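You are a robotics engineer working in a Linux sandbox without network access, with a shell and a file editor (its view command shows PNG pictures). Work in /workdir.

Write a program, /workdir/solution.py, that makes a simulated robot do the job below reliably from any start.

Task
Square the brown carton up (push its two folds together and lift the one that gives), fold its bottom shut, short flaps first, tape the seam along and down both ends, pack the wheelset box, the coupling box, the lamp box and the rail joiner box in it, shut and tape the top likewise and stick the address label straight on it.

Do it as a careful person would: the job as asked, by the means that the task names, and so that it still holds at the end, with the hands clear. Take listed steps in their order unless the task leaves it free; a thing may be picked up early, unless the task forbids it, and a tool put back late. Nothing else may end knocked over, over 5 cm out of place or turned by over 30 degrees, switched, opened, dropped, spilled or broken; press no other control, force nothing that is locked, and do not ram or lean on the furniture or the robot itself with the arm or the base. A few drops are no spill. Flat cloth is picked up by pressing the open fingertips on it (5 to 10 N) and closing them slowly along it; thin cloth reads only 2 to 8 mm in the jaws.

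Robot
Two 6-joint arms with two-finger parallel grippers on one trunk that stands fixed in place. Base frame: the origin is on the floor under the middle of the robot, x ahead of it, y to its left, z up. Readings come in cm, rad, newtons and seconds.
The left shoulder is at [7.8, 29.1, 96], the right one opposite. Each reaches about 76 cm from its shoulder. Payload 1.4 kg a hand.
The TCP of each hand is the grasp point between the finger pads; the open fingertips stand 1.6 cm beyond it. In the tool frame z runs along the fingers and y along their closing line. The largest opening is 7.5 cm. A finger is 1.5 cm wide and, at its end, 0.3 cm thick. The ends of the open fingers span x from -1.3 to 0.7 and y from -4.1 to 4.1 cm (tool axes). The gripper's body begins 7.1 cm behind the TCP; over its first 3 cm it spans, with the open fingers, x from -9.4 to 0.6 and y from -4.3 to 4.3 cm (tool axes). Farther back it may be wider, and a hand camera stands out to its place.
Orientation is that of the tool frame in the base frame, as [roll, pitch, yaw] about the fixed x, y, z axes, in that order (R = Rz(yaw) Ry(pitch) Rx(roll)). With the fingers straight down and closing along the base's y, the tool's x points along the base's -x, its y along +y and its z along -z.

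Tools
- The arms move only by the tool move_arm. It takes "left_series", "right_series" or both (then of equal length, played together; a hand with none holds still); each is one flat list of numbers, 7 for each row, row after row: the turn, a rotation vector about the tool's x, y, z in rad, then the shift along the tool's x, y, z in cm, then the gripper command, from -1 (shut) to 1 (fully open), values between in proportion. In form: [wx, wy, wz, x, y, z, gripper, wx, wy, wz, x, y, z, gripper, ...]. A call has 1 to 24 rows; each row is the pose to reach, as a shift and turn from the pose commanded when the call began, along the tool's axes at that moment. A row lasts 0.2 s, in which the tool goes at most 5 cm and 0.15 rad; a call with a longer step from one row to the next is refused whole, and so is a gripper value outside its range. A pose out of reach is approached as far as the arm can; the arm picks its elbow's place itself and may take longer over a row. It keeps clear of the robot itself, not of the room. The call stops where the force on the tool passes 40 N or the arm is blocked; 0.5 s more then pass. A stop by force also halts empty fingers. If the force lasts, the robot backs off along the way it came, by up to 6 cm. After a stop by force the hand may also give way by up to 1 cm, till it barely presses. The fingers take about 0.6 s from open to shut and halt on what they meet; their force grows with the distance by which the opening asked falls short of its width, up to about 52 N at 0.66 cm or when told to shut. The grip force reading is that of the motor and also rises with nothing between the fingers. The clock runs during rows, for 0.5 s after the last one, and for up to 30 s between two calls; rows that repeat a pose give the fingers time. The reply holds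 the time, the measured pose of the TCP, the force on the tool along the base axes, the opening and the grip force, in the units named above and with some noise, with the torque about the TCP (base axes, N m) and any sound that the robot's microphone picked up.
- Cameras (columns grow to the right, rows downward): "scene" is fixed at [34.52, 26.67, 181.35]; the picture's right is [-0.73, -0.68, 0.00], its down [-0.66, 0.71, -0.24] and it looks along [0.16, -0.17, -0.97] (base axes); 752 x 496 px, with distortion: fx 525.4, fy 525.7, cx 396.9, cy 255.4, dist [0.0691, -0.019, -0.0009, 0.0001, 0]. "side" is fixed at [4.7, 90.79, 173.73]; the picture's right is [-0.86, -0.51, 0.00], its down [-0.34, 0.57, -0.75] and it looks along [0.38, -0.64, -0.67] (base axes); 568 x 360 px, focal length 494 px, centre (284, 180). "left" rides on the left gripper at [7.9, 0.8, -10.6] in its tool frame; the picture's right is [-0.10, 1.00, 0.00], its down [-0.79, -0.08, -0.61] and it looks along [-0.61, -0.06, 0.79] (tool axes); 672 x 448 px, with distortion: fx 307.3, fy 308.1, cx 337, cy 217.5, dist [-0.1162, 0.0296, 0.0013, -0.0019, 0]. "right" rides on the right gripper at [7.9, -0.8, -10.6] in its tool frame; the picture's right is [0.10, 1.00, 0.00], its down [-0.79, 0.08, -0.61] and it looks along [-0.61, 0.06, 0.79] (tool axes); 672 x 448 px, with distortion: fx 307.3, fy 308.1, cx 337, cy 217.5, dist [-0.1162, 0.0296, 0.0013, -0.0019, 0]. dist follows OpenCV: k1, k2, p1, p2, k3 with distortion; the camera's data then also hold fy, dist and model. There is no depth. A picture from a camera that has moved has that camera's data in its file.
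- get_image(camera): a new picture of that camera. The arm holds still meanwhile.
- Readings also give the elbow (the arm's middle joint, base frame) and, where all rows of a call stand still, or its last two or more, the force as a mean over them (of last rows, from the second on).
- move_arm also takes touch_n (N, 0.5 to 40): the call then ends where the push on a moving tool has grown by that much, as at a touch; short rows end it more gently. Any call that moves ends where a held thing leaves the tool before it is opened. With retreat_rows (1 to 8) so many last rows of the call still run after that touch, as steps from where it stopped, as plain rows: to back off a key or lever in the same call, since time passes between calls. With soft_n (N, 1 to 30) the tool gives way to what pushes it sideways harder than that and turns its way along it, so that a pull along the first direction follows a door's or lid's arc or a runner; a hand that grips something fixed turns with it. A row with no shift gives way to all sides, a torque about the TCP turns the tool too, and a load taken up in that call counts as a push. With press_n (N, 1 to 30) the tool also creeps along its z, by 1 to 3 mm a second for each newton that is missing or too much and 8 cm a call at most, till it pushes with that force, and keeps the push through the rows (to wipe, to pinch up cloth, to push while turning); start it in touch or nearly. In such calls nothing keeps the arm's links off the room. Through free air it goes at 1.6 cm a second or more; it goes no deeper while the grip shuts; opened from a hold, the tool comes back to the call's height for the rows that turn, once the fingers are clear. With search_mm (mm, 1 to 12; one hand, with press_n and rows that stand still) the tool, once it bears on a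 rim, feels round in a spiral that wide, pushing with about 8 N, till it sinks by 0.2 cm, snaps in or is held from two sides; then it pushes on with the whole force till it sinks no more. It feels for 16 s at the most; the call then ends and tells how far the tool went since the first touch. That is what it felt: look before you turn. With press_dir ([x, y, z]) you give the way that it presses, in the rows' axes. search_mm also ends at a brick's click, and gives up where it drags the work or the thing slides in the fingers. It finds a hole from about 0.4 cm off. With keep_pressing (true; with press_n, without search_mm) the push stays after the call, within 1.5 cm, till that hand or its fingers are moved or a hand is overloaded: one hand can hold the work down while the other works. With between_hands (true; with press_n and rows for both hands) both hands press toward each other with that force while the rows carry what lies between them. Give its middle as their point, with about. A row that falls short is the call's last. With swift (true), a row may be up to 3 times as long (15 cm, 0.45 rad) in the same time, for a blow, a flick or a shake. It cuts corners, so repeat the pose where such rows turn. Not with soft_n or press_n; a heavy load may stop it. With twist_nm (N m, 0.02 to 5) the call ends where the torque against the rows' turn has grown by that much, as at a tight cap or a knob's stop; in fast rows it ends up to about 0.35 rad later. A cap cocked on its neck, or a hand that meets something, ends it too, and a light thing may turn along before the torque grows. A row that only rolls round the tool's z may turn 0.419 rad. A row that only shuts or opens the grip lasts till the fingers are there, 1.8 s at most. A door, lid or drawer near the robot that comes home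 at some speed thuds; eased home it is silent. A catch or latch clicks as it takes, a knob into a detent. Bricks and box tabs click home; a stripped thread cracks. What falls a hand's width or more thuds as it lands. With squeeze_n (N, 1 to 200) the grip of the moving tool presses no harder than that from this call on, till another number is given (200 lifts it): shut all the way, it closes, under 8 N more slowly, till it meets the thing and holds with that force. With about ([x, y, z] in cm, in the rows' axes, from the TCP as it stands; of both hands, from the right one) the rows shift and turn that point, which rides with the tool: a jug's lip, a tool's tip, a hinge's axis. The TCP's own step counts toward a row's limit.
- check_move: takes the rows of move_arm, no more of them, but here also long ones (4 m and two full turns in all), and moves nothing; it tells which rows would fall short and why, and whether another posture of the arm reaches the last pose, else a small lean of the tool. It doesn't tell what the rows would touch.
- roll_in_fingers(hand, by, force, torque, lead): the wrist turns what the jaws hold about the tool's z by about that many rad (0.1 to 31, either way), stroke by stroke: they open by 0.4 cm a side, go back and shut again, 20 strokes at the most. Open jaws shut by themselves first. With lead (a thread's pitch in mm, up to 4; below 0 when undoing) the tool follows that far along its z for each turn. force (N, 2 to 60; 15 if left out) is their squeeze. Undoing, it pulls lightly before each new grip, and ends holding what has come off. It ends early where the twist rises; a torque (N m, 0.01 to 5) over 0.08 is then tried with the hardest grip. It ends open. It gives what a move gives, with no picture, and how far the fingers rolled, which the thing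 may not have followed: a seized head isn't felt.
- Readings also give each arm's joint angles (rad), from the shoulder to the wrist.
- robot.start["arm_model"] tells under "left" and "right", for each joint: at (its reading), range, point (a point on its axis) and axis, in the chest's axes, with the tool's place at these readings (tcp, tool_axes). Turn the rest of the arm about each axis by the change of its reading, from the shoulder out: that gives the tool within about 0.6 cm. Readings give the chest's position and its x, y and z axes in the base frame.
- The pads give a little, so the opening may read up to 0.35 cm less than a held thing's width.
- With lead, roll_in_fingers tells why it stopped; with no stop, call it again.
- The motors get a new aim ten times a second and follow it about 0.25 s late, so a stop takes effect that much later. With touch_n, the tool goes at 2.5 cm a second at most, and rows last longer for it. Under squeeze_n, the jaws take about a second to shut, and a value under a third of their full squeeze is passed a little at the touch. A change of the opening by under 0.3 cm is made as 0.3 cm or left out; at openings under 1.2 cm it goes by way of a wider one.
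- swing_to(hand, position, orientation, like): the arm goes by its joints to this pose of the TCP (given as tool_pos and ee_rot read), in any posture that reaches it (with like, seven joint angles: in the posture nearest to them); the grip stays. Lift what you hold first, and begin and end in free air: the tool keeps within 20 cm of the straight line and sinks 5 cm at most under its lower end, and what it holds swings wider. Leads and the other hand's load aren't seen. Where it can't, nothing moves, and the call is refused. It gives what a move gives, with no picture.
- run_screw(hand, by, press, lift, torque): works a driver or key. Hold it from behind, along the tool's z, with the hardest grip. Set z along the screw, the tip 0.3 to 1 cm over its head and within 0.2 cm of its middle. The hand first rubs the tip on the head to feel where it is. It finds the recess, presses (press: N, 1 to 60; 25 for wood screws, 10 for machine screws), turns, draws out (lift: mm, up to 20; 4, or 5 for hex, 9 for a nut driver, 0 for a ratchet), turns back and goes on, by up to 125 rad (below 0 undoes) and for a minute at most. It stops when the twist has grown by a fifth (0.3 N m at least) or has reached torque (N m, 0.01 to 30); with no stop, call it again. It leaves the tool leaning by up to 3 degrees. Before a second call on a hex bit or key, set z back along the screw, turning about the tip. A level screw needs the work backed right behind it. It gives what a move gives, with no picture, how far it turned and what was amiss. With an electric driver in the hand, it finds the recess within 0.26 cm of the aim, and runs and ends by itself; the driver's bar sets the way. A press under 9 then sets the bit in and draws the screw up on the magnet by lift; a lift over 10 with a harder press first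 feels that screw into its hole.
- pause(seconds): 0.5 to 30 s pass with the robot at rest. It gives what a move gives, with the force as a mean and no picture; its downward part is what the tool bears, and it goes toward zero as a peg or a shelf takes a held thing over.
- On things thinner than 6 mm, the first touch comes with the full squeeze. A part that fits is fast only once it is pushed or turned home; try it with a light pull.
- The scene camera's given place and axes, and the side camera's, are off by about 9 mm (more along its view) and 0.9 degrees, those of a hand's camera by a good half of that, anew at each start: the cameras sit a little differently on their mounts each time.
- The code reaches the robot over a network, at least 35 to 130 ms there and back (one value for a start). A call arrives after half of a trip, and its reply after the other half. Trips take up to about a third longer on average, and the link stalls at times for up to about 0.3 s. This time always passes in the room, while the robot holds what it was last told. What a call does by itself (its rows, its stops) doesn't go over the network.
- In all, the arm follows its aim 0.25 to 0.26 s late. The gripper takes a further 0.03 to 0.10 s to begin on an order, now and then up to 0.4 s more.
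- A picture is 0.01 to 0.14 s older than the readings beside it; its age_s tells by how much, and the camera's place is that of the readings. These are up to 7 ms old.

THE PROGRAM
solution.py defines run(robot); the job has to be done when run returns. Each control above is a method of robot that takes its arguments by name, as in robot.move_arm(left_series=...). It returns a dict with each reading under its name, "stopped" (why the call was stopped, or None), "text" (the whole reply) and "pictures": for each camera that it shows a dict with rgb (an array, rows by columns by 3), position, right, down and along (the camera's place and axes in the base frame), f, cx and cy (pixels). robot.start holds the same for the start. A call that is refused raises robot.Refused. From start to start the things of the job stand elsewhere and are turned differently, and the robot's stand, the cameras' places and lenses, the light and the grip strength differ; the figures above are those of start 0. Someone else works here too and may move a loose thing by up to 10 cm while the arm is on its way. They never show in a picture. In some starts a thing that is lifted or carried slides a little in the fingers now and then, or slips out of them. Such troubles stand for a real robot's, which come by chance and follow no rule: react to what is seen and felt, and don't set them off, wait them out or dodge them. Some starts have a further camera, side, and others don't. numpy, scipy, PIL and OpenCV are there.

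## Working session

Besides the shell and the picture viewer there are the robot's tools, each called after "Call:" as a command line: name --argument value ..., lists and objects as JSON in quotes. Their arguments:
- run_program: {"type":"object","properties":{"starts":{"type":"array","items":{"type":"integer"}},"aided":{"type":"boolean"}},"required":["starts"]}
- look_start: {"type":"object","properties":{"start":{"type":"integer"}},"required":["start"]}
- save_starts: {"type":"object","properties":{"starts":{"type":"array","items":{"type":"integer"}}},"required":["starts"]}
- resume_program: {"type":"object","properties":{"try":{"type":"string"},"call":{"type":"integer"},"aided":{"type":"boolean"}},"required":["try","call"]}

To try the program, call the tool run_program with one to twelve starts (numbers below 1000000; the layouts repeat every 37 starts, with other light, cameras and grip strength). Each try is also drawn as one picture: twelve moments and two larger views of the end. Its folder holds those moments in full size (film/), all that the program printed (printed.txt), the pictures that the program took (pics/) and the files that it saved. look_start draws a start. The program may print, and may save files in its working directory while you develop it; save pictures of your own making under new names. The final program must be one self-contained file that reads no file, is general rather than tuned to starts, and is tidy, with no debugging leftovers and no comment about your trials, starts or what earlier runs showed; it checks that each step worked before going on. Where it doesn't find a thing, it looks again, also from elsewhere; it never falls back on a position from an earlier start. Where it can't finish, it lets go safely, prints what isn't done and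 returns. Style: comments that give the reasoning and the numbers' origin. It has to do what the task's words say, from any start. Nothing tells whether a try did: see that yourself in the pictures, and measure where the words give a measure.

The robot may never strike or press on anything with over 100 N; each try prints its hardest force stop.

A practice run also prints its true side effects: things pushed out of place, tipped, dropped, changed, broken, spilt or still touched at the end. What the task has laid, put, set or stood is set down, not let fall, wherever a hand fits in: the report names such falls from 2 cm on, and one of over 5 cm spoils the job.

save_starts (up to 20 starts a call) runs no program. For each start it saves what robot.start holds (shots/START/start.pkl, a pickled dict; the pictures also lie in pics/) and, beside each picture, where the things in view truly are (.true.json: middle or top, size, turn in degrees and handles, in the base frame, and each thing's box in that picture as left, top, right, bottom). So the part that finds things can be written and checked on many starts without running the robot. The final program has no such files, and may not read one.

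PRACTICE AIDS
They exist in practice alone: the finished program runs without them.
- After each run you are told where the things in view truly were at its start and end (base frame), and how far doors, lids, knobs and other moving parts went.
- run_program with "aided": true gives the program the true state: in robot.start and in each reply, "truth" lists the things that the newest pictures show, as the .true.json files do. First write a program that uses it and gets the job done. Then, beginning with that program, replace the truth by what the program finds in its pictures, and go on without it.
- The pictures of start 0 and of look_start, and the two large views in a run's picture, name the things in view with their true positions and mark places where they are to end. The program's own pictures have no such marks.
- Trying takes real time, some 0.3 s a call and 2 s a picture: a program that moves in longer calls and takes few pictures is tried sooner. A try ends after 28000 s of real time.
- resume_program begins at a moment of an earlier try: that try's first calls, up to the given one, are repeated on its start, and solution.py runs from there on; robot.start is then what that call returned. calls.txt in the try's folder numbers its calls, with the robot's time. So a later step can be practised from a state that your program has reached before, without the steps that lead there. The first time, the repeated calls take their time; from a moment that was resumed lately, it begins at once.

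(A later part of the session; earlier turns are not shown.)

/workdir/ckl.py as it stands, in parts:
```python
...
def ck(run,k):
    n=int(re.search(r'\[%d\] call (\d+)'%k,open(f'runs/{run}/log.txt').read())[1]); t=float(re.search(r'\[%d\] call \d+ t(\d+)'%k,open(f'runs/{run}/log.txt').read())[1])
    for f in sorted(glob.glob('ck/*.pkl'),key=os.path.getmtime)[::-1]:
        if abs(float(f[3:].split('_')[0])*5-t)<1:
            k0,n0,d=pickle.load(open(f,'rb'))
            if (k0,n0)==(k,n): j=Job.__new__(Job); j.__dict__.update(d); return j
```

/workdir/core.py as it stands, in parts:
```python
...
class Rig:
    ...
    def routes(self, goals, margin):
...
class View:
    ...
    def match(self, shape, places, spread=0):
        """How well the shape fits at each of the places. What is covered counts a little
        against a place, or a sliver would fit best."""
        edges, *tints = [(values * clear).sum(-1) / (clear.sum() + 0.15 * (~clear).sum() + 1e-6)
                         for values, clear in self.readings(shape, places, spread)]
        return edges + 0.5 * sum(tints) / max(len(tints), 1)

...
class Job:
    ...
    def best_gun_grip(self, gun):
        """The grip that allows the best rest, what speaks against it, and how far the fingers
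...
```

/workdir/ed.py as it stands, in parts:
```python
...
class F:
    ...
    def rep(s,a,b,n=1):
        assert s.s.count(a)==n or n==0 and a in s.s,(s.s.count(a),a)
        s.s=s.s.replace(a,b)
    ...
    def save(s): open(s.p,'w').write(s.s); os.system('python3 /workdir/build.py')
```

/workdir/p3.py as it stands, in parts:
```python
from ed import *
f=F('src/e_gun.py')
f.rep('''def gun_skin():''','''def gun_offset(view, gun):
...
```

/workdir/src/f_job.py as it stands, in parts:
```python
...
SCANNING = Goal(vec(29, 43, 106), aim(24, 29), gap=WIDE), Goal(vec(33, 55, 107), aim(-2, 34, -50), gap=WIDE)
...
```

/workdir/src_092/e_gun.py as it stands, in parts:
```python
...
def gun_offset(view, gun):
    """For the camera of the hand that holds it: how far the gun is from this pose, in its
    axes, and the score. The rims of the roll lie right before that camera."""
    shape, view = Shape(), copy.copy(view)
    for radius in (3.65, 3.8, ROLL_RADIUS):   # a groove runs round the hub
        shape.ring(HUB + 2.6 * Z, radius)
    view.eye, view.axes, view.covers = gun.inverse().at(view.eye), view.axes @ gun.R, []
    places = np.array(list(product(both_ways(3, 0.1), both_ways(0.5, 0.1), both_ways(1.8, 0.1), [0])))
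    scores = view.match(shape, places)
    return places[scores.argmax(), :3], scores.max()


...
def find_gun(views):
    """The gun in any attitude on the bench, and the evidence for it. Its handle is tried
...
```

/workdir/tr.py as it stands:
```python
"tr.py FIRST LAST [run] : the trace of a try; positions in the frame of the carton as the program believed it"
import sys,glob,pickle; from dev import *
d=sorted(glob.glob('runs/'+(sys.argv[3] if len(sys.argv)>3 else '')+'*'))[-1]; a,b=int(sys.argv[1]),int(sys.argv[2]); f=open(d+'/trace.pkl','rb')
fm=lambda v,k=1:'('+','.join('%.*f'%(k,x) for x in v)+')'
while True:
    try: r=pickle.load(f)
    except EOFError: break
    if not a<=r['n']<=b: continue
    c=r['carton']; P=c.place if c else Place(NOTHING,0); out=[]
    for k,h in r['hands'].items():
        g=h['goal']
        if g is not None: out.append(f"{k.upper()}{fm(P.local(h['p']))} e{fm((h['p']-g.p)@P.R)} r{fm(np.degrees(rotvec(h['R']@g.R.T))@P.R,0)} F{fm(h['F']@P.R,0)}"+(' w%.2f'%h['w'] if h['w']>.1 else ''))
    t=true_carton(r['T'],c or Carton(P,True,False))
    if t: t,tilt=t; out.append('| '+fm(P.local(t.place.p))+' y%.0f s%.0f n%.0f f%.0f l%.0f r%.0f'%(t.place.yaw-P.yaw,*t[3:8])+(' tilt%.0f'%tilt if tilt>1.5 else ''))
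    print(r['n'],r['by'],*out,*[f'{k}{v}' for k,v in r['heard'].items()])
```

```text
start 11: the program ran to its end; ended at 1521 s after 702 calls; force stops 0; side effects: none; picture: runs/094_start11/film.png
truly, at the start (base frame, cm): brown carton middle [48.0, 15.5, 80.2], turned -90.0 degrees; wheelset box middle [45.0, -17.7, 83.1], turned 0.0 degrees; brown carton inside top [44.0, 15.5, 87.6], turned -90.0 degrees; coupling box middle [44.9, -27.1, 82.6], turned 2.0 degrees; lamp box middle [55.3, -17.7, 82.8], turned -2.0 degrees; rail joiner box middle [55.0, -27.1, 82.7], turned -2.0 degrees; address label middle [67.0, -22.5, 88.9], turned -90.0 degrees; brown carton front bottom flap middle [39.7, 15.5, 80.2], turned to 0.0 degrees (shut 90.0, open 0.0); brown carton left bottom flap middle [40.1, 18.8, 80.8], turned to 0.0 degrees (shut 90.0, open 0.0); brown carton back bottom flap middle [39.7, 1.0, 81.1], turned to 0.0 degrees (shut 90.0, open 0.0); brown carton right bottom flap middle [40.1, -2.3, 80.4], turned to -0.0 degrees (shut 90.0, open 0.0); brown carton left wall middle [48.0, 18.8, 80.8], turned to 2.0 degrees (shut 90.0, open 0.0); brown carton back wall middle [48.0, 1.0, 81.1], turned to 178.0 degrees (shut 90.0, open 0.0); brown carton right wall middle [48.0, -2.3, 80.4], turned to 2.0 degrees (shut 90.0, open 0.0); brown carton left top flap middle [55.9, 18.8, 80.8], turned to 0.0 degrees (shut 90.0, open 0.0); brown carton front top flap middle [56.3, 15.5, 80.2], turned to 0.0 degrees (shut 90.0, open 0.0)
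truly, at the end (base frame, cm): brown carton middle [52.3, 11.7, 84.7], turned -115.0 degrees; wheelset box middle [50.9, 17.4, 82.4], turned 66.0 degrees; brown carton inside top [45.6, 14.8, 80.8], turned -115.0 degrees; coupling box middle [46.1, 8.5, 81.9], turned 67.0 degrees; lamp box middle [45.0, 19.6, 82.1], turned 68.0 degrees; rail joiner box middle [40.8, 10.3, 82.0], turned 66.0 degrees; address label middle [43.0, 16.4, 89.5], turned -26.0 degrees; red tape gun middle [51.0, 37.8, 82.9], turned 1.0 degrees; brown carton left wall middle [50.1, 24.5, 84.7], turned to 89.8 degrees (shut 90.0, open 0.0); brown carton left top flap middle [48.6, 21.1, 88.9], turned to 89.9 degrees (shut 90.0, open 0.0); brown carton back wall middle [38.8, 18.0, 84.7], turned to 90.2 degrees (shut 90.0, open 0.0); brown carton back top flap middle [42.2, 16.4, 89.3], turned to 90.2 degrees (shut 90.0, open 0.0); brown carton left bottom flap middle [48.6, 21.1, 80.5], turned to 89.7 degrees (shut 90.0, open 0.0)
truly, parts that move: brown carton front bottom flap turns from 90 (shut) to 0 (open) degrees: 0 at the start, -0.5 to 90.3 on the way, 90 at the end; brown carton left bottom flap turns from 90 (shut) to 0 (open) degrees: 0 at the start, -0.1 to 137.2 on the way, 89.7 at the end; brown carton back bottom flap turns from 90 (shut) to 0 (open) degrees: 0 at the start, -0.5 to 90.3 on the way, 90 at the end; brown carton right bottom flap turns from 90 (shut) to 0 (open) degrees: -0 at the start, -0.2 to 136.7 on the way, 89.7 at the end; brown carton left wall turns from 90 (shut) to 0 (open) degrees: 2 at the start, 2 to 135 on the way, 89.8 at the end; brown carton back wall turns from 90 (shut) to 0 (open) degrees: 178 at the start, 45 to 178 on the way, 90.2 at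 the end; brown carton right wall turns from 90 (shut) to 0 (open) degrees: 2 at the start, 2 to 92.6 on the way, 89.8 at the end; brown carton left top flap turns from 90 (shut) to 0 (open) degrees: 0 at the start, 0 to 129.8 on the way, 89.9 at the end
[4] a short flap stands up again.
[6] the gun has slid in the fingers.
[9] the coupling box is not in the carton.
[16] ## label 669 (([0.4, 0.2]), (-2.5)) true (([0.6, 0.3, 0.5]), -0.4, 1)
[16] ## label 702 (([0.5, 0.3]), (-0.5)) true (([ 0.5,  0.3, -0.1]), 0.6, 0)
[16] end call 702 t 1519.6 real 2031 s

start 23: the program ran to its end; ended at 1385 s after 624 calls; force stops 0; side effects: none; picture: runs/094_start23/film.png
truly, at the start (base frame, cm): wheelset box middle [45.0, -7.7, 83.1], turned 0.0 degrees; brown carton inside top [44.1, 27.1, 87.6], turned -85.0 degrees; coupling box middle [44.9, -17.1, 82.6], turned 2.0 degrees; lamp box middle [55.3, -7.7, 82.8], turned -2.0 degrees; rail joiner box middle [55.0, -17.1, 82.7], turned -2.0 degrees; address label middle [67.0, -12.5, 88.9], turned -90.0 degrees; spares board middle [56.0, -12.5, 80.7], turned -90.0 degrees; brown carton back bottom flap middle [41.2, 12.3, 81.1], turned to 0.0 degrees (shut 90.0, open 0.0); brown carton right bottom flap middle [41.9, 9.1, 80.4], turned to -0.0 degrees (shut 90.0, open 0.0); brown carton front bottom flap middle [39.8, 26.7, 80.2], turned to 0.0 degrees (shut 90.0, open 0.0); brown carton left bottom flap middle [39.9, 30.0, 80.8], turned to 0.0 degrees (shut 90.0, open 0.0); brown carton back wall middle [49.4, 13.1, 81.1], turned to 178.0 degrees (shut 90.0, open 0.0); brown carton right wall middle [49.7, 9.8, 80.4], turned to 2.0 degrees (shut 90.0, open 0.0); brown carton left wall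 middle [47.7, 30.7, 80.8], turned to 2.0 degrees (shut 90.0, open 0.0); label feeder middle [69.6, -12.5, 85.1], turned -90.0 degrees; brown carton back top flap middle [57.6, 13.9, 81.1], turned to 0.0 degrees (shut 90.0, open 0.0)
truly, at the end (base frame, cm): brown carton middle [53.4, 11.3, 84.7], turned -111.0 degrees; wheelset box middle [51.9, 17.2, 82.4], turned 73.0 degrees; brown carton inside top [46.5, 14.0, 80.8], turned -111.0 degrees; coupling box middle [47.7, 8.0, 81.9], turned 72.0 degrees; lamp box middle [46.2, 18.9, 82.1], turned 69.0 degrees; rail joiner box middle [42.8, 9.7, 82.0], turned 69.0 degrees; address label middle [44.2, 14.9, 89.5], turned -21.0 degrees; red tape gun middle [52.2, 51.6, 82.9], turned 8.0 degrees; brown carton left wall middle [50.2, 24.0, 84.7], turned to 89.9 degrees (shut 90.0, open 0.0); brown carton left top flap middle [48.9, 20.5, 88.9], turned to 89.9 degrees (shut 90.0, open 0.0); brown carton back wall middle [39.5, 16.6, 84.7], turned to 90.1 degrees (shut 90.0, open 0.0); brown carton back top flap middle [43.0, 15.3, 89.3], turned to 90.2 degrees (shut 90.0, open 0.0); brown carton left bottom flap middle [48.9, 20.5, 80.5], turned to 89.7 degrees (shut 90.0, open 0.0)
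truly, parts that move: brown carton back bottom flap turns from 90 (shut) to 0 (open) degrees: 0 at the start, -0.6 to 90.3 on the way, 90 at the end; brown carton right bottom flap turns from 90 (shut) to 0 (open) degrees: -0 at the start, -0.8 to 135.5 on the way, 89.7 at the end; brown carton front bottom flap turns from 90 (shut) to 0 (open) degrees: 0 at the start, 0 to 90.3 on the way, 90 at the end; brown carton left bottom flap turns from 90 (shut) to 0 (open) degrees: 0 at the start, -0.3 to 136.6 on the way, 89.7 at the end; brown carton back wall turns from 90 (shut) to 0 (open) degrees: 178 at the start, 45 to 178 on the way, 90.1 at the end; brown carton right wall turns from 90 (shut) to 0 (open) degrees: 2 at the start, 2 to 135 on the way, 89.9 at the end; brown carton left wall turns from 90 (shut) to 0 (open) degrees: 2 at the start, 2 to 135 on the way, 89.9 at the end; brown carton back top flap turns from 90 (shut) to 0 (open) degrees: 0 at the start, -7.7 to 90.3 on the way, 90.2 at the end
[16] ## label 590 (([-0. , -0.4]), (-0.6)) true (([-0. , -0.3,  0.5]), -0.3, 0)
[16] ## label 624 (([ 0.1, -0.4]), (-0.5)) true (([-0. , -0.2, -0.1]), -0.3, 0)
[16] end call 624 t 1382.9 real 1883 s

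start 26: the program ran to its end; ended at 1395 s after 652 calls; force stops 0; side effects: none; picture: runs/094_start26/film.png
truly, at the start (base frame, cm): wheelset box middle [45.0, -22.7, 83.1], turned 0.0 degrees; brown carton inside top [43.4, 9.6, 87.6], turned -84.0 degrees; coupling box middle [44.9, -32.1, 82.6], turned 2.0 degrees; lamp box middle [55.3, -22.7, 82.8], turned -2.0 degrees; rail joiner box middle [55.0, -32.1, 82.7], turned -2.0 degrees; address label middle [67.0, -27.5, 88.9], turned -90.0 degrees; brown carton left bottom flap middle [39.2, 12.4, 80.8], turned to 0.0 degrees (shut 90.0, open 0.0); brown carton front bottom flap middle [39.2, 9.1, 80.2], turned to 0.0 degrees (shut 90.0, open 0.0); brown carton right bottom flap middle [41.4, -8.5, 80.4], turned to -0.0 degrees (shut 90.0, open 0.0); brown carton back bottom flap middle [40.7, -5.3, 81.1], turned to 0.0 degrees (shut 90.0, open 0.0); brown carton left wall middle [47.0, 13.2, 80.8], turned to 2.0 degrees (shut 90.0, open 0.0); brown carton right wall middle [49.3, -7.7, 80.4], turned to 2.0 degrees (shut 90.0, open 0.0); spares board middle [56.0, -27.5, 80.7], turned -90.0 degrees; brown carton back wall middle [48.9, -4.4, 81.1], turned to 178.0 degrees (shut 90.0, open 0.0); brown carton left top flap middle [54.9, 14.1, 80.8], turned to 0.0 degrees (shut 90.0, open 0.0); brown carton right top flap middle [57.1, -6.8, 80.4], turned to -0.0 degrees (shut 90.0, open 0.0)
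truly, at the end (base frame, cm): brown carton middle [52.6, 10.9, 84.7], turned -115.0 degrees; wheelset box middle [51.5, 17.3, 82.4], turned 64.0 degrees; brown carton inside top [45.9, 14.1, 80.8], turned -115.0 degrees; coupling box middle [46.9, 8.1, 81.9], turned 66.0 degrees; lamp box middle [46.1, 19.2, 82.1], turned 66.0 degrees; rail joiner box middle [42.0, 9.7, 82.0], turned 68.0 degrees; address label middle [43.5, 15.6, 89.5], turned -25.0 degrees; red tape gun middle [52.9, 35.4, 82.9], turned 0.0 degrees; brown carton left wall middle [50.4, 23.7, 84.7], turned to 89.8 degrees (shut 90.0, open 0.0); brown carton left top flap middle [48.8, 20.4, 88.9], turned to 89.9 degrees (shut 90.0, open 0.0); ballast bowl middle [-2.0, 77.0, 83.4], turned -90.0 degrees; brown carton back wall middle [39.1, 17.2, 84.7], turned to 90.2 degrees (shut 90.0, open 0.0); brown carton back top flap middle [42.4, 15.6, 89.3], turned to 90.2 degrees (shut 90.0, open 0.0); spares board middle [55.9, -27.5, 80.7], turned -90.0 degrees; brown carton left bottom flap middle [48.8, 20.4, 80.5], turned to 89.7 degrees (shut 90.0, open 0.0)
truly, parts that move: brown carton left bottom flap turns from 90 (shut) to 0 (open) degrees: 0 at the start, -0.5 to 136.3 on the way, 89.7 at the end; brown carton front bottom flap turns from 90 (shut) to 0 (open) degrees: 0 at the start, -0.7 to 90.3 on the way, 90 at the end; brown carton right bottom flap turns from 90 (shut) to 0 (open) degrees: -0 at the start, -1.1 to 135.5 on the way, 89.7 at the end; brown carton back bottom flap turns from 90 (shut) to 0 (open) degrees: 0 at the start, -1.1 to 90.3 on the way, 90 at the end; brown carton left wall turns from 90 (shut) to 0 (open) degrees: 2 at the start, 2 to 135 on the way, 89.8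 at the end; brown carton right wall turns from 90 (shut) to 0 (open) degrees: 2 at the start, 2 to 90.7 on the way, 89.8 at the end; brown carton back wall turns from 90 (shut) to 0 (open) degrees: 178 at the start, 45 to 178 on the way, 90.2 at the end; brown carton left top flap turns from 90 (shut) to 0 (open) degrees: 0 at the start, -0.1 to 129.8 on the way, 89.9 at the end
[16] ## label 619 (([ 0.5, -0.2]), (0.9)) true (([0.5, 0.1, 0.5]), 0.5, 1)
[16] ## label 652 (([ 0.4, -0.2]), (0.4)) true (([ 0.3,  0.1, -0.1]), 0.5, 0)
[16] end call 652 t 1393.2 real 2036 s

start 27: the program ran to its end; ended at 1373 s after 616 calls; force stops 0; side effects: none; picture: runs/094_start27/film.png
truly, at the start (base frame, cm): brown carton middle [49.9, 22.5, 80.2], turned -95.0 degrees; wheelset box middle [45.0, -12.7, 83.1], turned 0.0 degrees; brown carton inside top [46.0, 22.9, 87.6], turned -95.0 degrees; coupling box middle [44.9, -22.1, 82.6], turned 2.0 degrees; lamp box middle [55.3, -12.7, 82.8], turned -2.0 degrees; rail joiner box middle [55.0, -22.1, 82.7], turned -2.0 degrees; address label middle [67.0, -17.5, 88.9], turned -90.0 degrees; spares board middle [56.0, -17.5, 80.7], turned -90.0 degrees; brown carton back bottom flap middle [40.5, 8.8, 81.1], turned to 0.0 degrees (shut 90.0, open 0.0); brown carton right bottom flap middle [40.6, 5.5, 80.4], turned to -0.0 degrees (shut 90.0, open 0.0); brown carton front bottom flap middle [41.7, 23.2, 80.2], turned to 0.0 degrees (shut 90.0, open 0.0); brown carton left bottom flap middle [42.4, 26.4, 80.8], turned to 0.0 degrees (shut 90.0, open 0.0); brown carton back wall middle [48.7, 8.1, 81.1], turned to 178.0 degrees (shut 90.0, open 0.0); label feeder middle [69.6, -17.5, 85.1],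 turned -90.0 degrees; brown carton right wall middle [48.4, 4.8, 80.4], turned to 2.0 degrees (shut 90.0, open 0.0); brown carton left wall middle [50.2, 25.8, 80.8], turned to 2.0 degrees (shut 90.0, open 0.0)
truly, at the end (base frame, cm): brown carton middle [52.3, 11.1, 84.7], turned -112.0 degrees; wheelset box middle [50.4, 16.8, 82.4], turned 71.0 degrees; brown carton inside top [45.4, 14.0, 80.8], turned -112.0 degrees; lamp box middle [45.2, 19.1, 82.1], turned 68.0 degrees; rail joiner box middle [41.3, 9.9, 82.0], turned 68.0 degrees; address label middle [42.9, 14.8, 89.5], turned -22.0 degrees; red tape gun middle [51.7, 47.5, 82.9], turned 2.0 degrees; brown carton left wall middle [49.5, 23.8, 84.7], turned to 89.8 degrees (shut 90.0, open 0.0); brown carton left top flap middle [48.1, 20.4, 88.9], turned to 89.9 degrees (shut 90.0, open 0.0); brown carton back wall middle [38.5, 16.8, 84.7], turned to 90.2 degrees (shut 90.0, open 0.0); brown carton back top flap middle [42.0, 15.4, 89.3], turned to 90.2 degrees (shut 90.0, open 0.0); brown carton left bottom flap middle [48.1, 20.4, 80.5], turned to 89.7 degrees (shut 90.0, open 0.0)
truly, parts that move: brown carton back bottom flap turns from 90 (shut) to 0 (open) degrees: 0 at the start, -0.2 to 90.3 on the way, 90 at the end; brown carton right bottom flap turns from 90 (shut) to 0 (open) degrees: -0 at the start, -0.4 to 135.6 on the way, 89.7 at the end; brown carton front bottom flap turns from 90 (shut) to 0 (open) degrees: 0 at the start, -2.5 to 90.3 on the way, 90 at the end; brown carton left bottom flap turns from 90 (shut) to 0 (open) degrees: 0 at the start, -0.3 to 135.8 on the way, 89.7 at the end; brown carton back wall turns from 90 (shut) to 0 (open) degrees: 178 at the start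, 45 to 178 on the way, 90.2 at the end; brown carton right wall turns from 90 (shut) to 0 (open) degrees: 2 at the start, 2 to 135 on the way, 89.8 at the end; brown carton left wall turns from 90 (shut) to 0 (open) degrees: 2 at the start, 2 to 135 on the way, 89.8 at the end; brown carton right top flap turns from 90 (shut) to 0 (open) degrees: -0 at the start, -0.6 to 135.9 on the way, 89.9 at the end
[16] ## label 583 (([ 0.1, -0.2]), (-0.3)) true (([ 0.1, -0.1,  0.5]), 0.0, 1)
[16] ## label 616 (([ 0. , -0.3]), (0.4)) true (([ 0. , -0.1, -0.1]), 0.4, 0)
[16] end call 616 t 1371.0 real 1993 s

start 32: the program did not end by itself; ended at 445 s after 178 calls; force stops 0; side effects: pk gun is still touched; picture: runs/094_start32/film.png
truly, at the start (base frame, cm): brown carton middle [43.0, 15.5, 80.2], turned -90.0 degrees; wheelset box middle [40.0, -17.7, 83.1], turned 0.0 degrees; brown carton inside top [39.0, 15.5, 87.6], turned -90.0 degrees; coupling box middle [39.9, -27.1, 82.6], turned 2.0 degrees; lamp box middle [50.3, -17.7, 82.8], turned -2.0 degrees; rail joiner box middle [50.0, -27.1, 82.7], turned -2.0 degrees; address label middle [62.0, -22.5, 88.9], turned -90.0 degrees; brown carton left bottom flap middle [35.1, 18.8, 80.8], turned to 0.0 degrees (shut 90.0, open 0.0); brown carton front bottom flap middle [34.7, 15.5, 80.2], turned to 0.0 degrees (shut 90.0, open 0.0); brown carton left wall middle [43.0, 18.8, 80.8], turned to 2.0 degrees (shut 90.0, open 0.0); red tape gun middle [46.0, 37.5, 82.9], turned 0.0 degrees; brown carton left top flap middle [50.9, 18.8, 80.8], turned to 0.0 degrees (shut 90.0, open 0.0); brown carton front top flap middle [51.3, 15.5, 80.2], turned to 0.0 degrees (shut 90.0, open 0.0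); brown carton back bottom flap middle [34.7, 1.0, 81.1], turned to 0.0 degrees (shut 90.0, open 0.0); brown carton back wall middle [43.0, 1.0, 81.1], turned to 178.0 degrees (shut 90.0, open 0.0); brown carton right bottom flap middle [35.1, -2.3, 80.4], turned to -0.0 degrees (shut 90.0, open 0.0)
truly, at the end (base frame, cm): brown carton middle [38.7, 16.5, 91.9], turned -112.0 degrees; wheelset box middle [40.0, -17.7, 83.1], turned 0.0 degrees; brown carton inside top [45.6, 13.7, 95.9], turned -112.0 degrees; coupling box middle [39.9, -27.1, 82.6], turned 2.0 degrees; lamp box middle [50.3, -17.7, 82.8], turned -2.0 degrees; rail joiner box middle [50.0, -27.1, 82.7], turned -2.0 degrees; address label middle [62.0, -22.5, 88.9], turned -90.0 degrees; red tape gun middle [35.6, 58.4, 88.8], turned 103.0 degrees; brown carton left wall middle [49.6, 23.6, 91.9], turned to 89.3 degrees (shut 90.0, open 0.0); brown carton left top flap middle [49.6, 23.6, 84.0], turned to -0.0 degrees (shut 90.0, open 0.0); brown carton left bottom flap middle [48.2, 20.1, 96.3], turned to 86.5 degrees (shut 90.0, open 0.0); brown carton front top flap middle [38.7, 16.5, 83.6], turned to 0.3 degrees (shut 90.0, open 0.0); brown carton front bottom flap middle [40.9, 15.6, 99.3], turned to 39.4 degrees (shut 90.0, open 0.0); spares board middle [51.0, -22.5, 80.7], turned -90.0 degrees
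truly, parts that move: brown carton left bottom flap turns from 90 (shut) to 0 (open) degrees: 0 at the start, -0.4 to 135.8 on the way, 86.5 at the end; brown carton front bottom flap turns from 90 (shut) to 0 (open) degrees: 0 at the start, -2.6 to 81 on the way, 39.4 at the end; brown carton left wall turns from 90 (shut) to 0 (open) degrees: 2 at the start, 2 to 135 on the way, 89.3 at the end; brown carton left top flap turns from 90 (shut) to 0 (open) degrees: 0 at the start, 0 to 0 on the way, -0 at the end; brown carton front top flap turns from 90 (shut) to 0 (open) degrees: 0 at the start, -0.4 to 1.4 on the way, 0.3 at the end; brown carton back bottom flap turns from 90 (shut) to 0 (open) degrees: 0 at the start, -0.4 to 80.7 on the way, 32.6 at the end; brown carton back wall turns from 90 (shut) to 0 (open) degrees: 178 at the start, 45 to 178 on the way, 90.7 at the end; brown carton right bottom flap turns from 90 (shut) to 0 (open) degrees: -0 at the start, -0.6 to 135.8 on the way, 85.7 at the end

start 33: the program ran to its end; ended at 1712 s after 761 calls; force stops 0; side effects: none; picture: runs/094_start33/film.png
truly, at the start (base frame, cm): brown carton middle [48.0, 25.5, 80.2], turned -90.0 degrees; wheelset box middle [45.0, -7.7, 83.1], turned 0.0 degrees; brown carton inside top [44.0, 25.5, 87.6], turned -90.0 degrees; coupling box middle [44.9, -17.1, 82.6], turned 2.0 degrees; lamp box middle [55.3, -7.7, 82.8], turned -2.0 degrees; rail joiner box middle [55.0, -17.1, 82.7], turned -2.0 degrees; address label middle [67.0, -12.5, 88.9], turned -90.0 degrees; brown carton front bottom flap middle [39.7, 25.5, 80.2], turned to 0.0 degrees (shut 90.0, open 0.0); brown carton left bottom flap middle [40.1, 28.8, 80.8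], turned to 0.0 degrees (shut 90.0, open 0.0); spares board middle [56.0, -12.5, 80.7], turned -90.0 degrees; brown carton back bottom flap middle [39.7, 11.0, 81.1], turned to 0.0 degrees (shut 90.0, open 0.0); brown carton left wall middle [48.0, 28.8, 80.8], turned to 2.0 degrees (shut 90.0, open 0.0); brown carton right bottom flap middle [40.1, 7.7, 80.4], turned to -0.0 degrees (shut 90.0, open 0.0); brown carton back wall middle [48.0, 11.0, 81.1], turned to 178.0 degrees (shut 90.0, open 0.0); brown carton right wall middle [48.0, 7.7, 80.4], turned to 2.0 degrees (shut 90.0, open 0.0); brown carton left top flap middle [55.9, 28.8, 80.8], turned to 0.0 degrees (shut 90.0, open 0.0)
truly, at the end (base frame, cm): brown carton middle [52.3, 11.6, 84.7], turned -114.0 degrees; wheelset box middle [51.0, 17.1, 82.4], turned 62.0 degrees; brown carton inside top [45.5, 14.6, 80.8], turned -114.0 degrees; coupling box middle [46.2, 8.7, 81.9], turned 66.0 degrees; lamp box middle [45.6, 19.9, 82.1], turned 66.0 degrees; rail joiner box middle [41.3, 10.7, 82.0], turned 67.0 degrees; address label middle [43.1, 15.2, 89.5], turned -24.0 degrees; red tape gun middle [50.9, 48.1, 82.9], turned 1.0 degrees; brown carton left wall middle [49.7, 24.3, 84.7], turned to 89.9 degrees (shut 90.0, open 0.0); brown carton left top flap middle [48.3, 21.0, 88.9], turned to 89.9 degrees (shut 90.0, open 0.0); brown carton back wall middle [38.6, 17.5, 84.7], turned to 90.1 degrees (shut 90.0, open 0.0); brown carton back top flap middle [42.0, 16.1, 89.3], turned to 90.2 degrees (shut 90.0, open 0.0); brown carton left bottom flap middle [48.3, 21.0, 80.5], turned to 89.7 degrees (shut 90.0, open 0.0)
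truly, parts that move: brown carton front bottom flap turns from 90 (shut) to 0 (open) degrees: 0 at the start, 0 to 90.3 on the way, 90 at the end; brown carton left bottom flap turns from 90 (shut) to 0 (open) degrees: 0 at the start, -1.4 to 137.1 on the way, 89.7 at the end; brown carton back bottom flap turns from 90 (shut) to 0 (open) degrees: 0 at the start, -0.3 to 90.3 on the way, 90 at the end; brown carton left wall turns from 90 (shut) to 0 (open) degrees: 2 at the start, 2 to 135 on the way, 89.9 at the end; brown carton right bottom flap turns from 90 (shut) to 0 (open) degrees: -0 at the start, -0 to 135.5 on the way, 89.7 at the end; brown carton back wall turns from 90 (shut) to 0 (open) degrees: 178 at the start, 45 to 178 on the way, 90.1 at the end; brown carton right wall turns from 90 (shut) to 0 (open) degrees: 2 at the start, 2 to 135 on the way, 89.9 at the end; brown carton left top flap turns from 90 (shut) to 0 (open) degrees: 0 at the start, 0 to 129.8 on the way, 89.9 at the end
[6] a move was stopped: stopped in row 5 (left hand): the held thing left the tool; .
[6] ## find_gun 249: ev 129 [57.8 34.  88.3] ypr [ 77  39 -53] | true [58.  33.3 88. ] ypr [ 76  40 -45] off 0.7 cm 9 deg
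[6] ## carry 252 grip [4.3 0.  1.5] [ 0.5  0.  -0.9] width 2.18
[6] ## find_gun 263: ev 124 [42.9 62.  82.5] ypr [99 -2  0] | true [43.4 61.2 82.4] ypr [97  0  0] off 0.9 cm 2 deg
[9] the coupling box is not in the carton.
[9] the fingers missed the coupling box.
[9] there is no way for the left hand to [19. 11. 86.].
[9] there is no way for the left hand to [19. 13. 86.].
[9] there is no way for the left hand to [19. 13. 86.].
[9] the coupling box keeps being elsewhere.
[16] ## label 728 (([-0.2, -0.3]), (-2.3)) true (([-0.4, -0.3,  0.7]), -0.9, 6)
[16] ## label 761 (([-0.3, -0.3]), (-0.4)) true (([-0.5, -0.3, -0.1]), -0.9, 0)
[16] end call 761 t 1710.6 real 2309 s

start 36: the program did not end by itself; ended at 512 s after 204 calls; force stops 0; side effects: carton back bottom is still touched; carton front bottom is still touched; pk gun is still touched; picture: runs/094_start36/film.png
truly, at the start (base frame, cm): wheelset box middle [45.0, -7.7, 83.1], turned 0.0 degrees; brown carton inside top [44.0, 25.5, 87.6], turned -90.0 degrees; coupling box middle [44.9, -17.1, 82.6], turned 2.0 degrees; lamp box middle [55.3, -7.7, 82.8], turned -2.0 degrees; rail joiner box middle [55.0, -17.1, 82.7], turned -2.0 degrees; address label middle [67.0, -12.5, 88.9], turned -90.0 degrees; brown carton left bottom flap middle [40.1, 28.8, 80.8], turned to 0.0 degrees (shut 90.0, open 0.0); brown carton front bottom flap middle [39.7, 25.5, 80.2], turned to 0.0 degrees (shut 90.0, open 0.0); spares board middle [56.0, -12.5, 80.7], turned -90.0 degrees; brown carton back bottom flap middle [39.7, 11.0, 81.1], turned to 0.0 degrees (shut 90.0, open 0.0); brown carton left wall middle [48.0, 28.8, 80.8], turned to 2.0 degrees (shut 90.0, open 0.0); brown carton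 back wall middle [48.0, 11.0, 81.1], turned to 178.0 degrees (shut 90.0, open 0.0); brown carton left top flap middle [55.9, 28.8, 80.8], turned to 0.0 degrees (shut 90.0, open 0.0); brown carton front top flap middle [56.3, 25.5, 80.2], turned to 0.0 degrees (shut 90.0, open 0.0); label feeder middle [69.6, -12.5, 85.1], turned -90.0 degrees; brown carton back top flap middle [56.3, 11.0, 81.1], turned to 0.0 degrees (shut 90.0, open 0.0)
truly, at the end (base frame, cm): brown carton middle [39.1, 15.4, 91.9], turned -106.0 degrees; wheelset box middle [44.9, -7.9, 83.1], turned 0.0 degrees; brown carton inside top [46.2, 13.4, 95.9], turned -106.0 degrees; coupling box middle [44.9, -17.1, 82.6], turned 2.0 degrees; lamp box middle [55.3, -7.7, 82.8], turned -2.0 degrees; rail joiner box middle [55.0, -17.1, 82.7], turned -2.0 degrees; address label middle [67.0, -12.5, 88.9], turned -90.0 degrees; brown carton right bottom flap middle [44.3, 6.7, 96.1], turned to 90.0 degrees (shut 90.0, open 0.0); brown carton right wall middle [43.3, 3.1, 91.9], turned to 89.9 degrees (shut 90.0, open 0.0); brown carton back bottom flap middle [49.8, 12.4, 96.4], turned to 90.3 degrees (shut 90.0, open 0.0); brown carton front bottom flap middle [42.6, 14.4, 96.4], turned to 90.3 degrees (shut 90.0, open 0.0); red tape gun middle [48.7, 20.6, 116.0], turned -104.0 degrees; brown carton back wall middle [53.4, 11.4, 91.9], turned to 90.1 degrees (shut 90.0, open 0.0); brown carton left bottom flap middle [48.1, 20.1, 96.1], turned to 90.0 degrees (shut 90.0, open 0.0); brown carton right top flap middle [43.3, 3.1, 84.0], turned to -0.6 degrees (shut 90.0, open 0.0); brown carton front top flap middle [39.1, 15.4, 83.6], turned to 1.3 degrees (shut 90.0, open 0.0)
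truly, parts that move: brown carton left bottom flap turns from 90 (shut) to 0 (open) degrees: 0 at the start, -0.7 to 135.9 on the way, 90 at the end; brown carton front bottom flap turns from 90 (shut) to 0 (open) degrees: 0 at the start, -1.9 to 90.3 on the way, 90.3 at the end; brown carton back bottom flap turns from 90 (shut) to 0 (open) degrees: 0 at the start, -0.4 to 90.3 on the way, 90.3 at the end; brown carton left wall turns from 90 (shut) to 0 (open) degrees: 2 at the start, 2 to 135 on the way, 89.3 at the end; brown carton back wall turns from 90 (shut) to 0 (open) degrees: 178 at the start, 45 to 178 on the way, 90.1 at the end; brown carton left top flap turns from 90 (shut) to 0 (open) degrees: 0 at the start, 0 to 0 on the way, 0 at the end; brown carton front top flap turns from 90 (shut) to 0 (open) degrees: 0 at the start, 0 to 1.3 on the way, 1.3 at the end; brown carton back top flap turns from 90 (shut) to 0 (open) degrees: 0 at the start, 0 to 2.8 on the way, 0.1 at the end
```

```bash
cd /workdir; for s in 0 32 36; do echo "== $s"; tail -4 runs/094_start$s/log.txt | cut -c1-200; tail -5 runs/094_start$s/printed.txt | cut -c1-300; tail -3 runs/094_start$s/calls.txt | cut -c1-200; ls -la --time-style=full-iso runs/094_start$s | awk '{print $7,$9}' | sort | tail -4; done; free -m; dmesg 2>/dev/null | tail -5; cat /sys/fs/cgroup/memory.max /sys/fs/cgroup/memory.events /sys/fs/cgroup/memory.peak 2>/dev/null
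```

```text
== 0
    142 true [47.4 14.  91.9] -19 s-3 n0 fnan l78 rnan tilt 0 | err [0.3 0.2] -1 s+1
    160 true [47.4 14.  91.9] -20 s-1 n0 fnan l84 rnan tilt 0 | err [0.3 0.1] -0 n-0 f+nan
    173 true [47.7 14.2 91.9] -19 s-1 n40 fnan l87 rnan tilt 0 | err [0.2 0.1] -0 n+2 f+nan
[6] call 174 t426 tape the bottom
178 433.9 s move_arm
179 435.7 s move_arm
180 435.7 s get_image
20:03:41.520344777 pics
20:03:41.621546361 look_180.pkl
20:04:23.452054832 film
20:04:23.600054838 .
== 32
    140 true [45.  14.1 91.9] -21 s-2 n0 fnan l77 rnan tilt 0 | err [ 0.1 -0.1] 0 s+2
    158 true [44.8 13.7 91.9] -21 s-2 n0 fnan l83 rnan tilt 0 | err [ 0.2 -0.2] 0 n-2 f+nan
    171 true [45.6 13.7 91.9] -22 s-1 n39 fnan l86 rnan tilt 0 | err [-0.1  0.1] -2 n+5 f+nan
[6] call 172 t436 tape the bottom
176 443.6 s move_arm
177 445.4 s move_arm
178 445.4 s get_image
20:02:07.309377112 pics
20:02:07.381471428 look_178.pkl
20:02:54.348051576 film
20:02:55.500051618 .
== 36
    190 true [46.2 13.5 91.9] -15 s-1 n40 fnan l86 rnan tilt 0 | err [ 0.3 -0.1] 0 n+0 f+nan
[6] call 191 t482 tape the bottom
    gun offset [-0.7, 0.4, -0.4] 0.45
    gun offset [-0.6, 0.3, -0.2] 0.45
202 505.8 s get_image
203 512.0 s move_arm
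204 512.1 s get_image
20:03:14.484756518 pics
20:03:14.600052316 look_204.pkl
20:03:52.008053683 film
20:03:52.036053684 .
               total        used        free      shared  buff/cache   available
Mem:            3984         374        2856          13         991        3610
Swap:              0           0           0
```

```bash
cd /workdir && python3 - <<'E'
from ed import *
g=F('src/e_gun.py')
g.rep('''    scores = view.match(shape, places)
''','''    # In lots, to spare the memory; each is led by the same place, which decides what is in view.
    scores = np.concatenate([view.match(shape, np.vstack([places[0], lot]))[1:] for lot in np.array_split(places, 60)])
''')
g.save()
g=F('t_mem.py')
g.rep("find_gun.__closure__[0].cell_contents(vs))","find_gun(vs))\nfrom ckl import ck\njob=ck('094_start2',6); gun=find_gun(vs)[0]\npeak('grip',lambda:job.best_gun_grip(gun))\npeak('route',lambda:job.rig.routes({job.left:SCANNING[1]},2.5))")
g.save()
E
cat ckl.py; python3 t_mem.py; sed -n 1,125p src/e_calib.py | grep -n "view\|View" | head -30
```

```text
"load the checkpoint of a try at a step"
import os,glob,re; from dev import *
def ck(run,k):
    n=int(re.search(r'\[%d\] call (\d+)'%k,open(f'runs/{run}/log.txt').read())[1]); t=float(re.search(r'\[%d\] call \d+ t(\d+)'%k,open(f'runs/{run}/log.txt').read())[1])
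    for f in sorted(glob.glob('ck/*.pkl'),key=os.path.getmtime)[::-1]:
        if abs(float(f[3:].split('_')[0])*5-t)<1:
            k0,n0,d=pickle.load(open(f,'rb'))
            if (k0,n0)==(k,n): j=Job.__new__(Job); j.__dict__.update(d); return j
imports 82
view peak MB 23 0.0s rss 109 max 112
gun_offset peak MB 16 1.0s rss 114 max 114
(array([-0.6,  0.2,  0. ]), np.float64(0.4581325624597571))
scene peak MB 113 0.2s rss 208 max 224
fit peak MB 63 4.0s rss 204 max 224
box peak MB 5 1.7s rss 204 max 224
find_gun peak MB 150 16.5s rss 272 max 363
grip peak MB 295 1.5s rss 305 max 531
route peak MB 12 0.0s rss 306 max 531
15:    scales holds how much is usual. A sight gives a view as it is under some errors."""
30:    def edges(self, view):
31:        """The bits of edge that a view should show: for each thing, their starts and ends."""
37:            keep = (~hidden(points, place.local(view.eye), shape.blocks) & view.shows(world)
38:                    & ((world - view.eye) @ view.axes[2] > 5))
46:    def add_fingertips(self, view, hand):
50:        change = cv2.GaussianBlur(np.log((view.rgb + 15.0) / (first.rgb + 15.0)), (0, 0), 0.8)
51:        finger = np.clip(np.abs(change).max(-1) * 5 - 0.5, 0, 1) * np.clip((0.4 - view.saturation) * 6, 0, 1)
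52:        view.colours.update(finger=finger, beside=1 - finger)
53:        place, score = view.find(fingertip_shape(hand, view), Place(hand.tip, 0), 4.5, 0)
55:            self.tips.append((hand, hand.joints, view.pixels(place.p)))
57:    def add_hand_picture(self, view, hand):
66:            return arm.carry(view, joints, errors[hand.name, "camera"]).moved(errors[key])
82:        view = sight(self.errors)
83:        bits = self.edges(view)
84:        uv, normals, direction = view.traces(*self.placed(bits, self.errors))
86:        values = sample(view.edges, uv + offsets[..., None] * normals, direction) - 0.1 * (offsets / reach) ** 2
96:        view = self.sights[0](errors)
97:        return np.ravel([view.pixels(Arm(hand.side, errors[hand.name]).forward(joints)[0]) - pixel
```

```bash
cd /workdir && grep -v "^    [a-z].* err\|gun offset" runs/094_start3/log.txt | cut -c1-170 | sed -n 1,48p; python3 tr.py 478 490 094_start3 | cut -c1-220
```

```text
[0] call 0 t0 find the things
   calibrated: things off [0.1 0.2] sd [0.1 0.1] zeros [ 0  0  0  2  2 -2] [ 0  0  0 -2  1  0]
[1] call 31 t70 lay the tape gun ready
[2] call 39 t84 square the carton up
    76 true [47.2 33.6 87.6] 1 s0 n0 f0 l-0 r0 tilt 0 | err [0.1 0.1] -1 s-0
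[3] call 77 t180 stand the carton bottom up
    92 true [50.9 26.9 87.2] -7 s-21 n0 f0 l-0 r0 tilt 0 | err [-0.4 -2.7] -0 s+23
Once more, since the fingers missed the flap.
   snag at call 97
    104 true [51.4 28.5 87.3] -15 s-18 n0 f0 l-1 r0 tilt 0 | err [-0.7 -2.3] -1 s+20 n-0 f+0 l+1 r+0
    119 true [51.4 26.9 87.1] -5 s-23 n0 f0 l-1 r0 tilt 0 | err [-0.5 -3.1] -1 s+25
Once more, since the fingers missed the flap.
   snag at call 125
    132 true [52.4 28.8 87.3] -14 s-17 n0 f1 l-1 r0 tilt 0 | err [-0.6 -2.2] -1 s+19 n-0 f-1 l+1 r+0
Once more, since nothing was felt where it should be.
   snag at call 143
    149 true [51.8 26.9 87.2] -14 s-21 n0 f1 l-1 r0 tilt 0 | err [0.2 0.6] -0 s+0 n-0 f-1 l+1 r+0
    164 true [51.3 26.7 87.2] -5 s-21 n0 f1 l-1 r0 tilt 0 | err [0.1 0.3] -1 s-2
    176 true [52.  29.  87.6] -5 s0 n0 f1 l-1 r0 tilt 0 | err [0.  0.1] -1 s-0
    195 true [43.  19.1 91.9] 2 s-1 n0 f1 l-1 rnan tilt 0 | err [0.1 0.2] 0 s+1
[4] call 196 t515 fold the short flaps of the bottom
    205 true [43.2 19.  91.9] 1 s-1 n0 f1 l47 rnan tilt 0 | err [0.1 0.2] 1 s-1 l+2 r+nan
    214 true [43.1 19.1 91.9] 2 s-2 n0 f1 l47 rnan tilt 0 | err [0.1 0.1] 0 s-0 l+2 r+nan
    224 true [43.3 19.  91.9] 2 s-2 n0 f1 l78 rnan tilt 0 | err [-0.   0.1] 0 s+0 l+2 r+nan
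[5] call 225 t604 fold the long flaps of the bottom
    240 true [45.5 25.3 91.9] -18 s-3 n0 f1 l78 r78 tilt 0 | err [0.1 0.2] 1 s+1
    259 true [45.6 25.1 91.9] -18 s-2 n0 f40 l83 r88 tilt 0 | err [0.2 0.1] 0 n-0 f+2
    272 true [46.4 25.1 91.9] -18 s-0 n40 f33 l86 r85 tilt 0 | err [0.  0.3] 1 n+2 f-1
[6] call 273 t711 tape the bottom
    344 true [46.1 25.  91.9] -17 s-0 n90 f90 l90 r90 tilt 0 | err [0.1 0.3] 1
[7] call 345 t846 turn the carton over
    362 true [45.8 25.9 87.6] -15 s0 n1 f0 l0 r0 tilt 0 | err [0.1 0.2] -0
    379 true [45.5 25.9 84.7] -13 s0 n1 f0 l0 rnan tilt 0 | err [0.1 0.1] 0
[8] call 380 t918 pack the wheelset box
    397 true [45.8 29.8 84.7] -15 s0 n1 f0 l0 r0 tilt 0 | err [-0.   0.2] 0
Once more, since there is no way for the right hand to [ 73. -18.  88.].
   snag at call 401
    407 true [45.8 29.8 84.7] -15 s0 n1 f0 l0 r0 tilt 0 | err [-0.   0.2] -1 s-0 n+1 f-0 l+0 r+0
## drew 419 wheelset box [ 75.1 -18.1] -16 -> [ 74.5 -18.3] -15 ease -0.8
## drew 430 wheelset box [ 74.5 -18.3] -15 -> [ 73.3 -18.5] -15 ease -0.1
## drew 441 wheelset box [ 73.3 -18.5] -15 -> [ 73.3 -18.5] -15 ease -0.1
    476 true [45.8 29.8 84.7] -15 s0 n1 f0 l0 r0 tilt 0 | err [-0.   0.2] -1
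[9] call 477 t1108 pack the coupling box
## drew 488 coupling box [ 72.7 -11.2] -13 -> [ 72.7 -11.3] -15 ease -1.6
## drew 499 coupling box [ 72.7 -11.3] -15 -> [ 72.7 -11.3] -14 ease -1.6
## drew 510 coupling box [ 72.7 -11.3] -14 -> [ 72.7 -11.3] -14 ease -1.6
Once more, since there is no way for the right hand to [ 71. -11.  87.].
   snag at call 510
```

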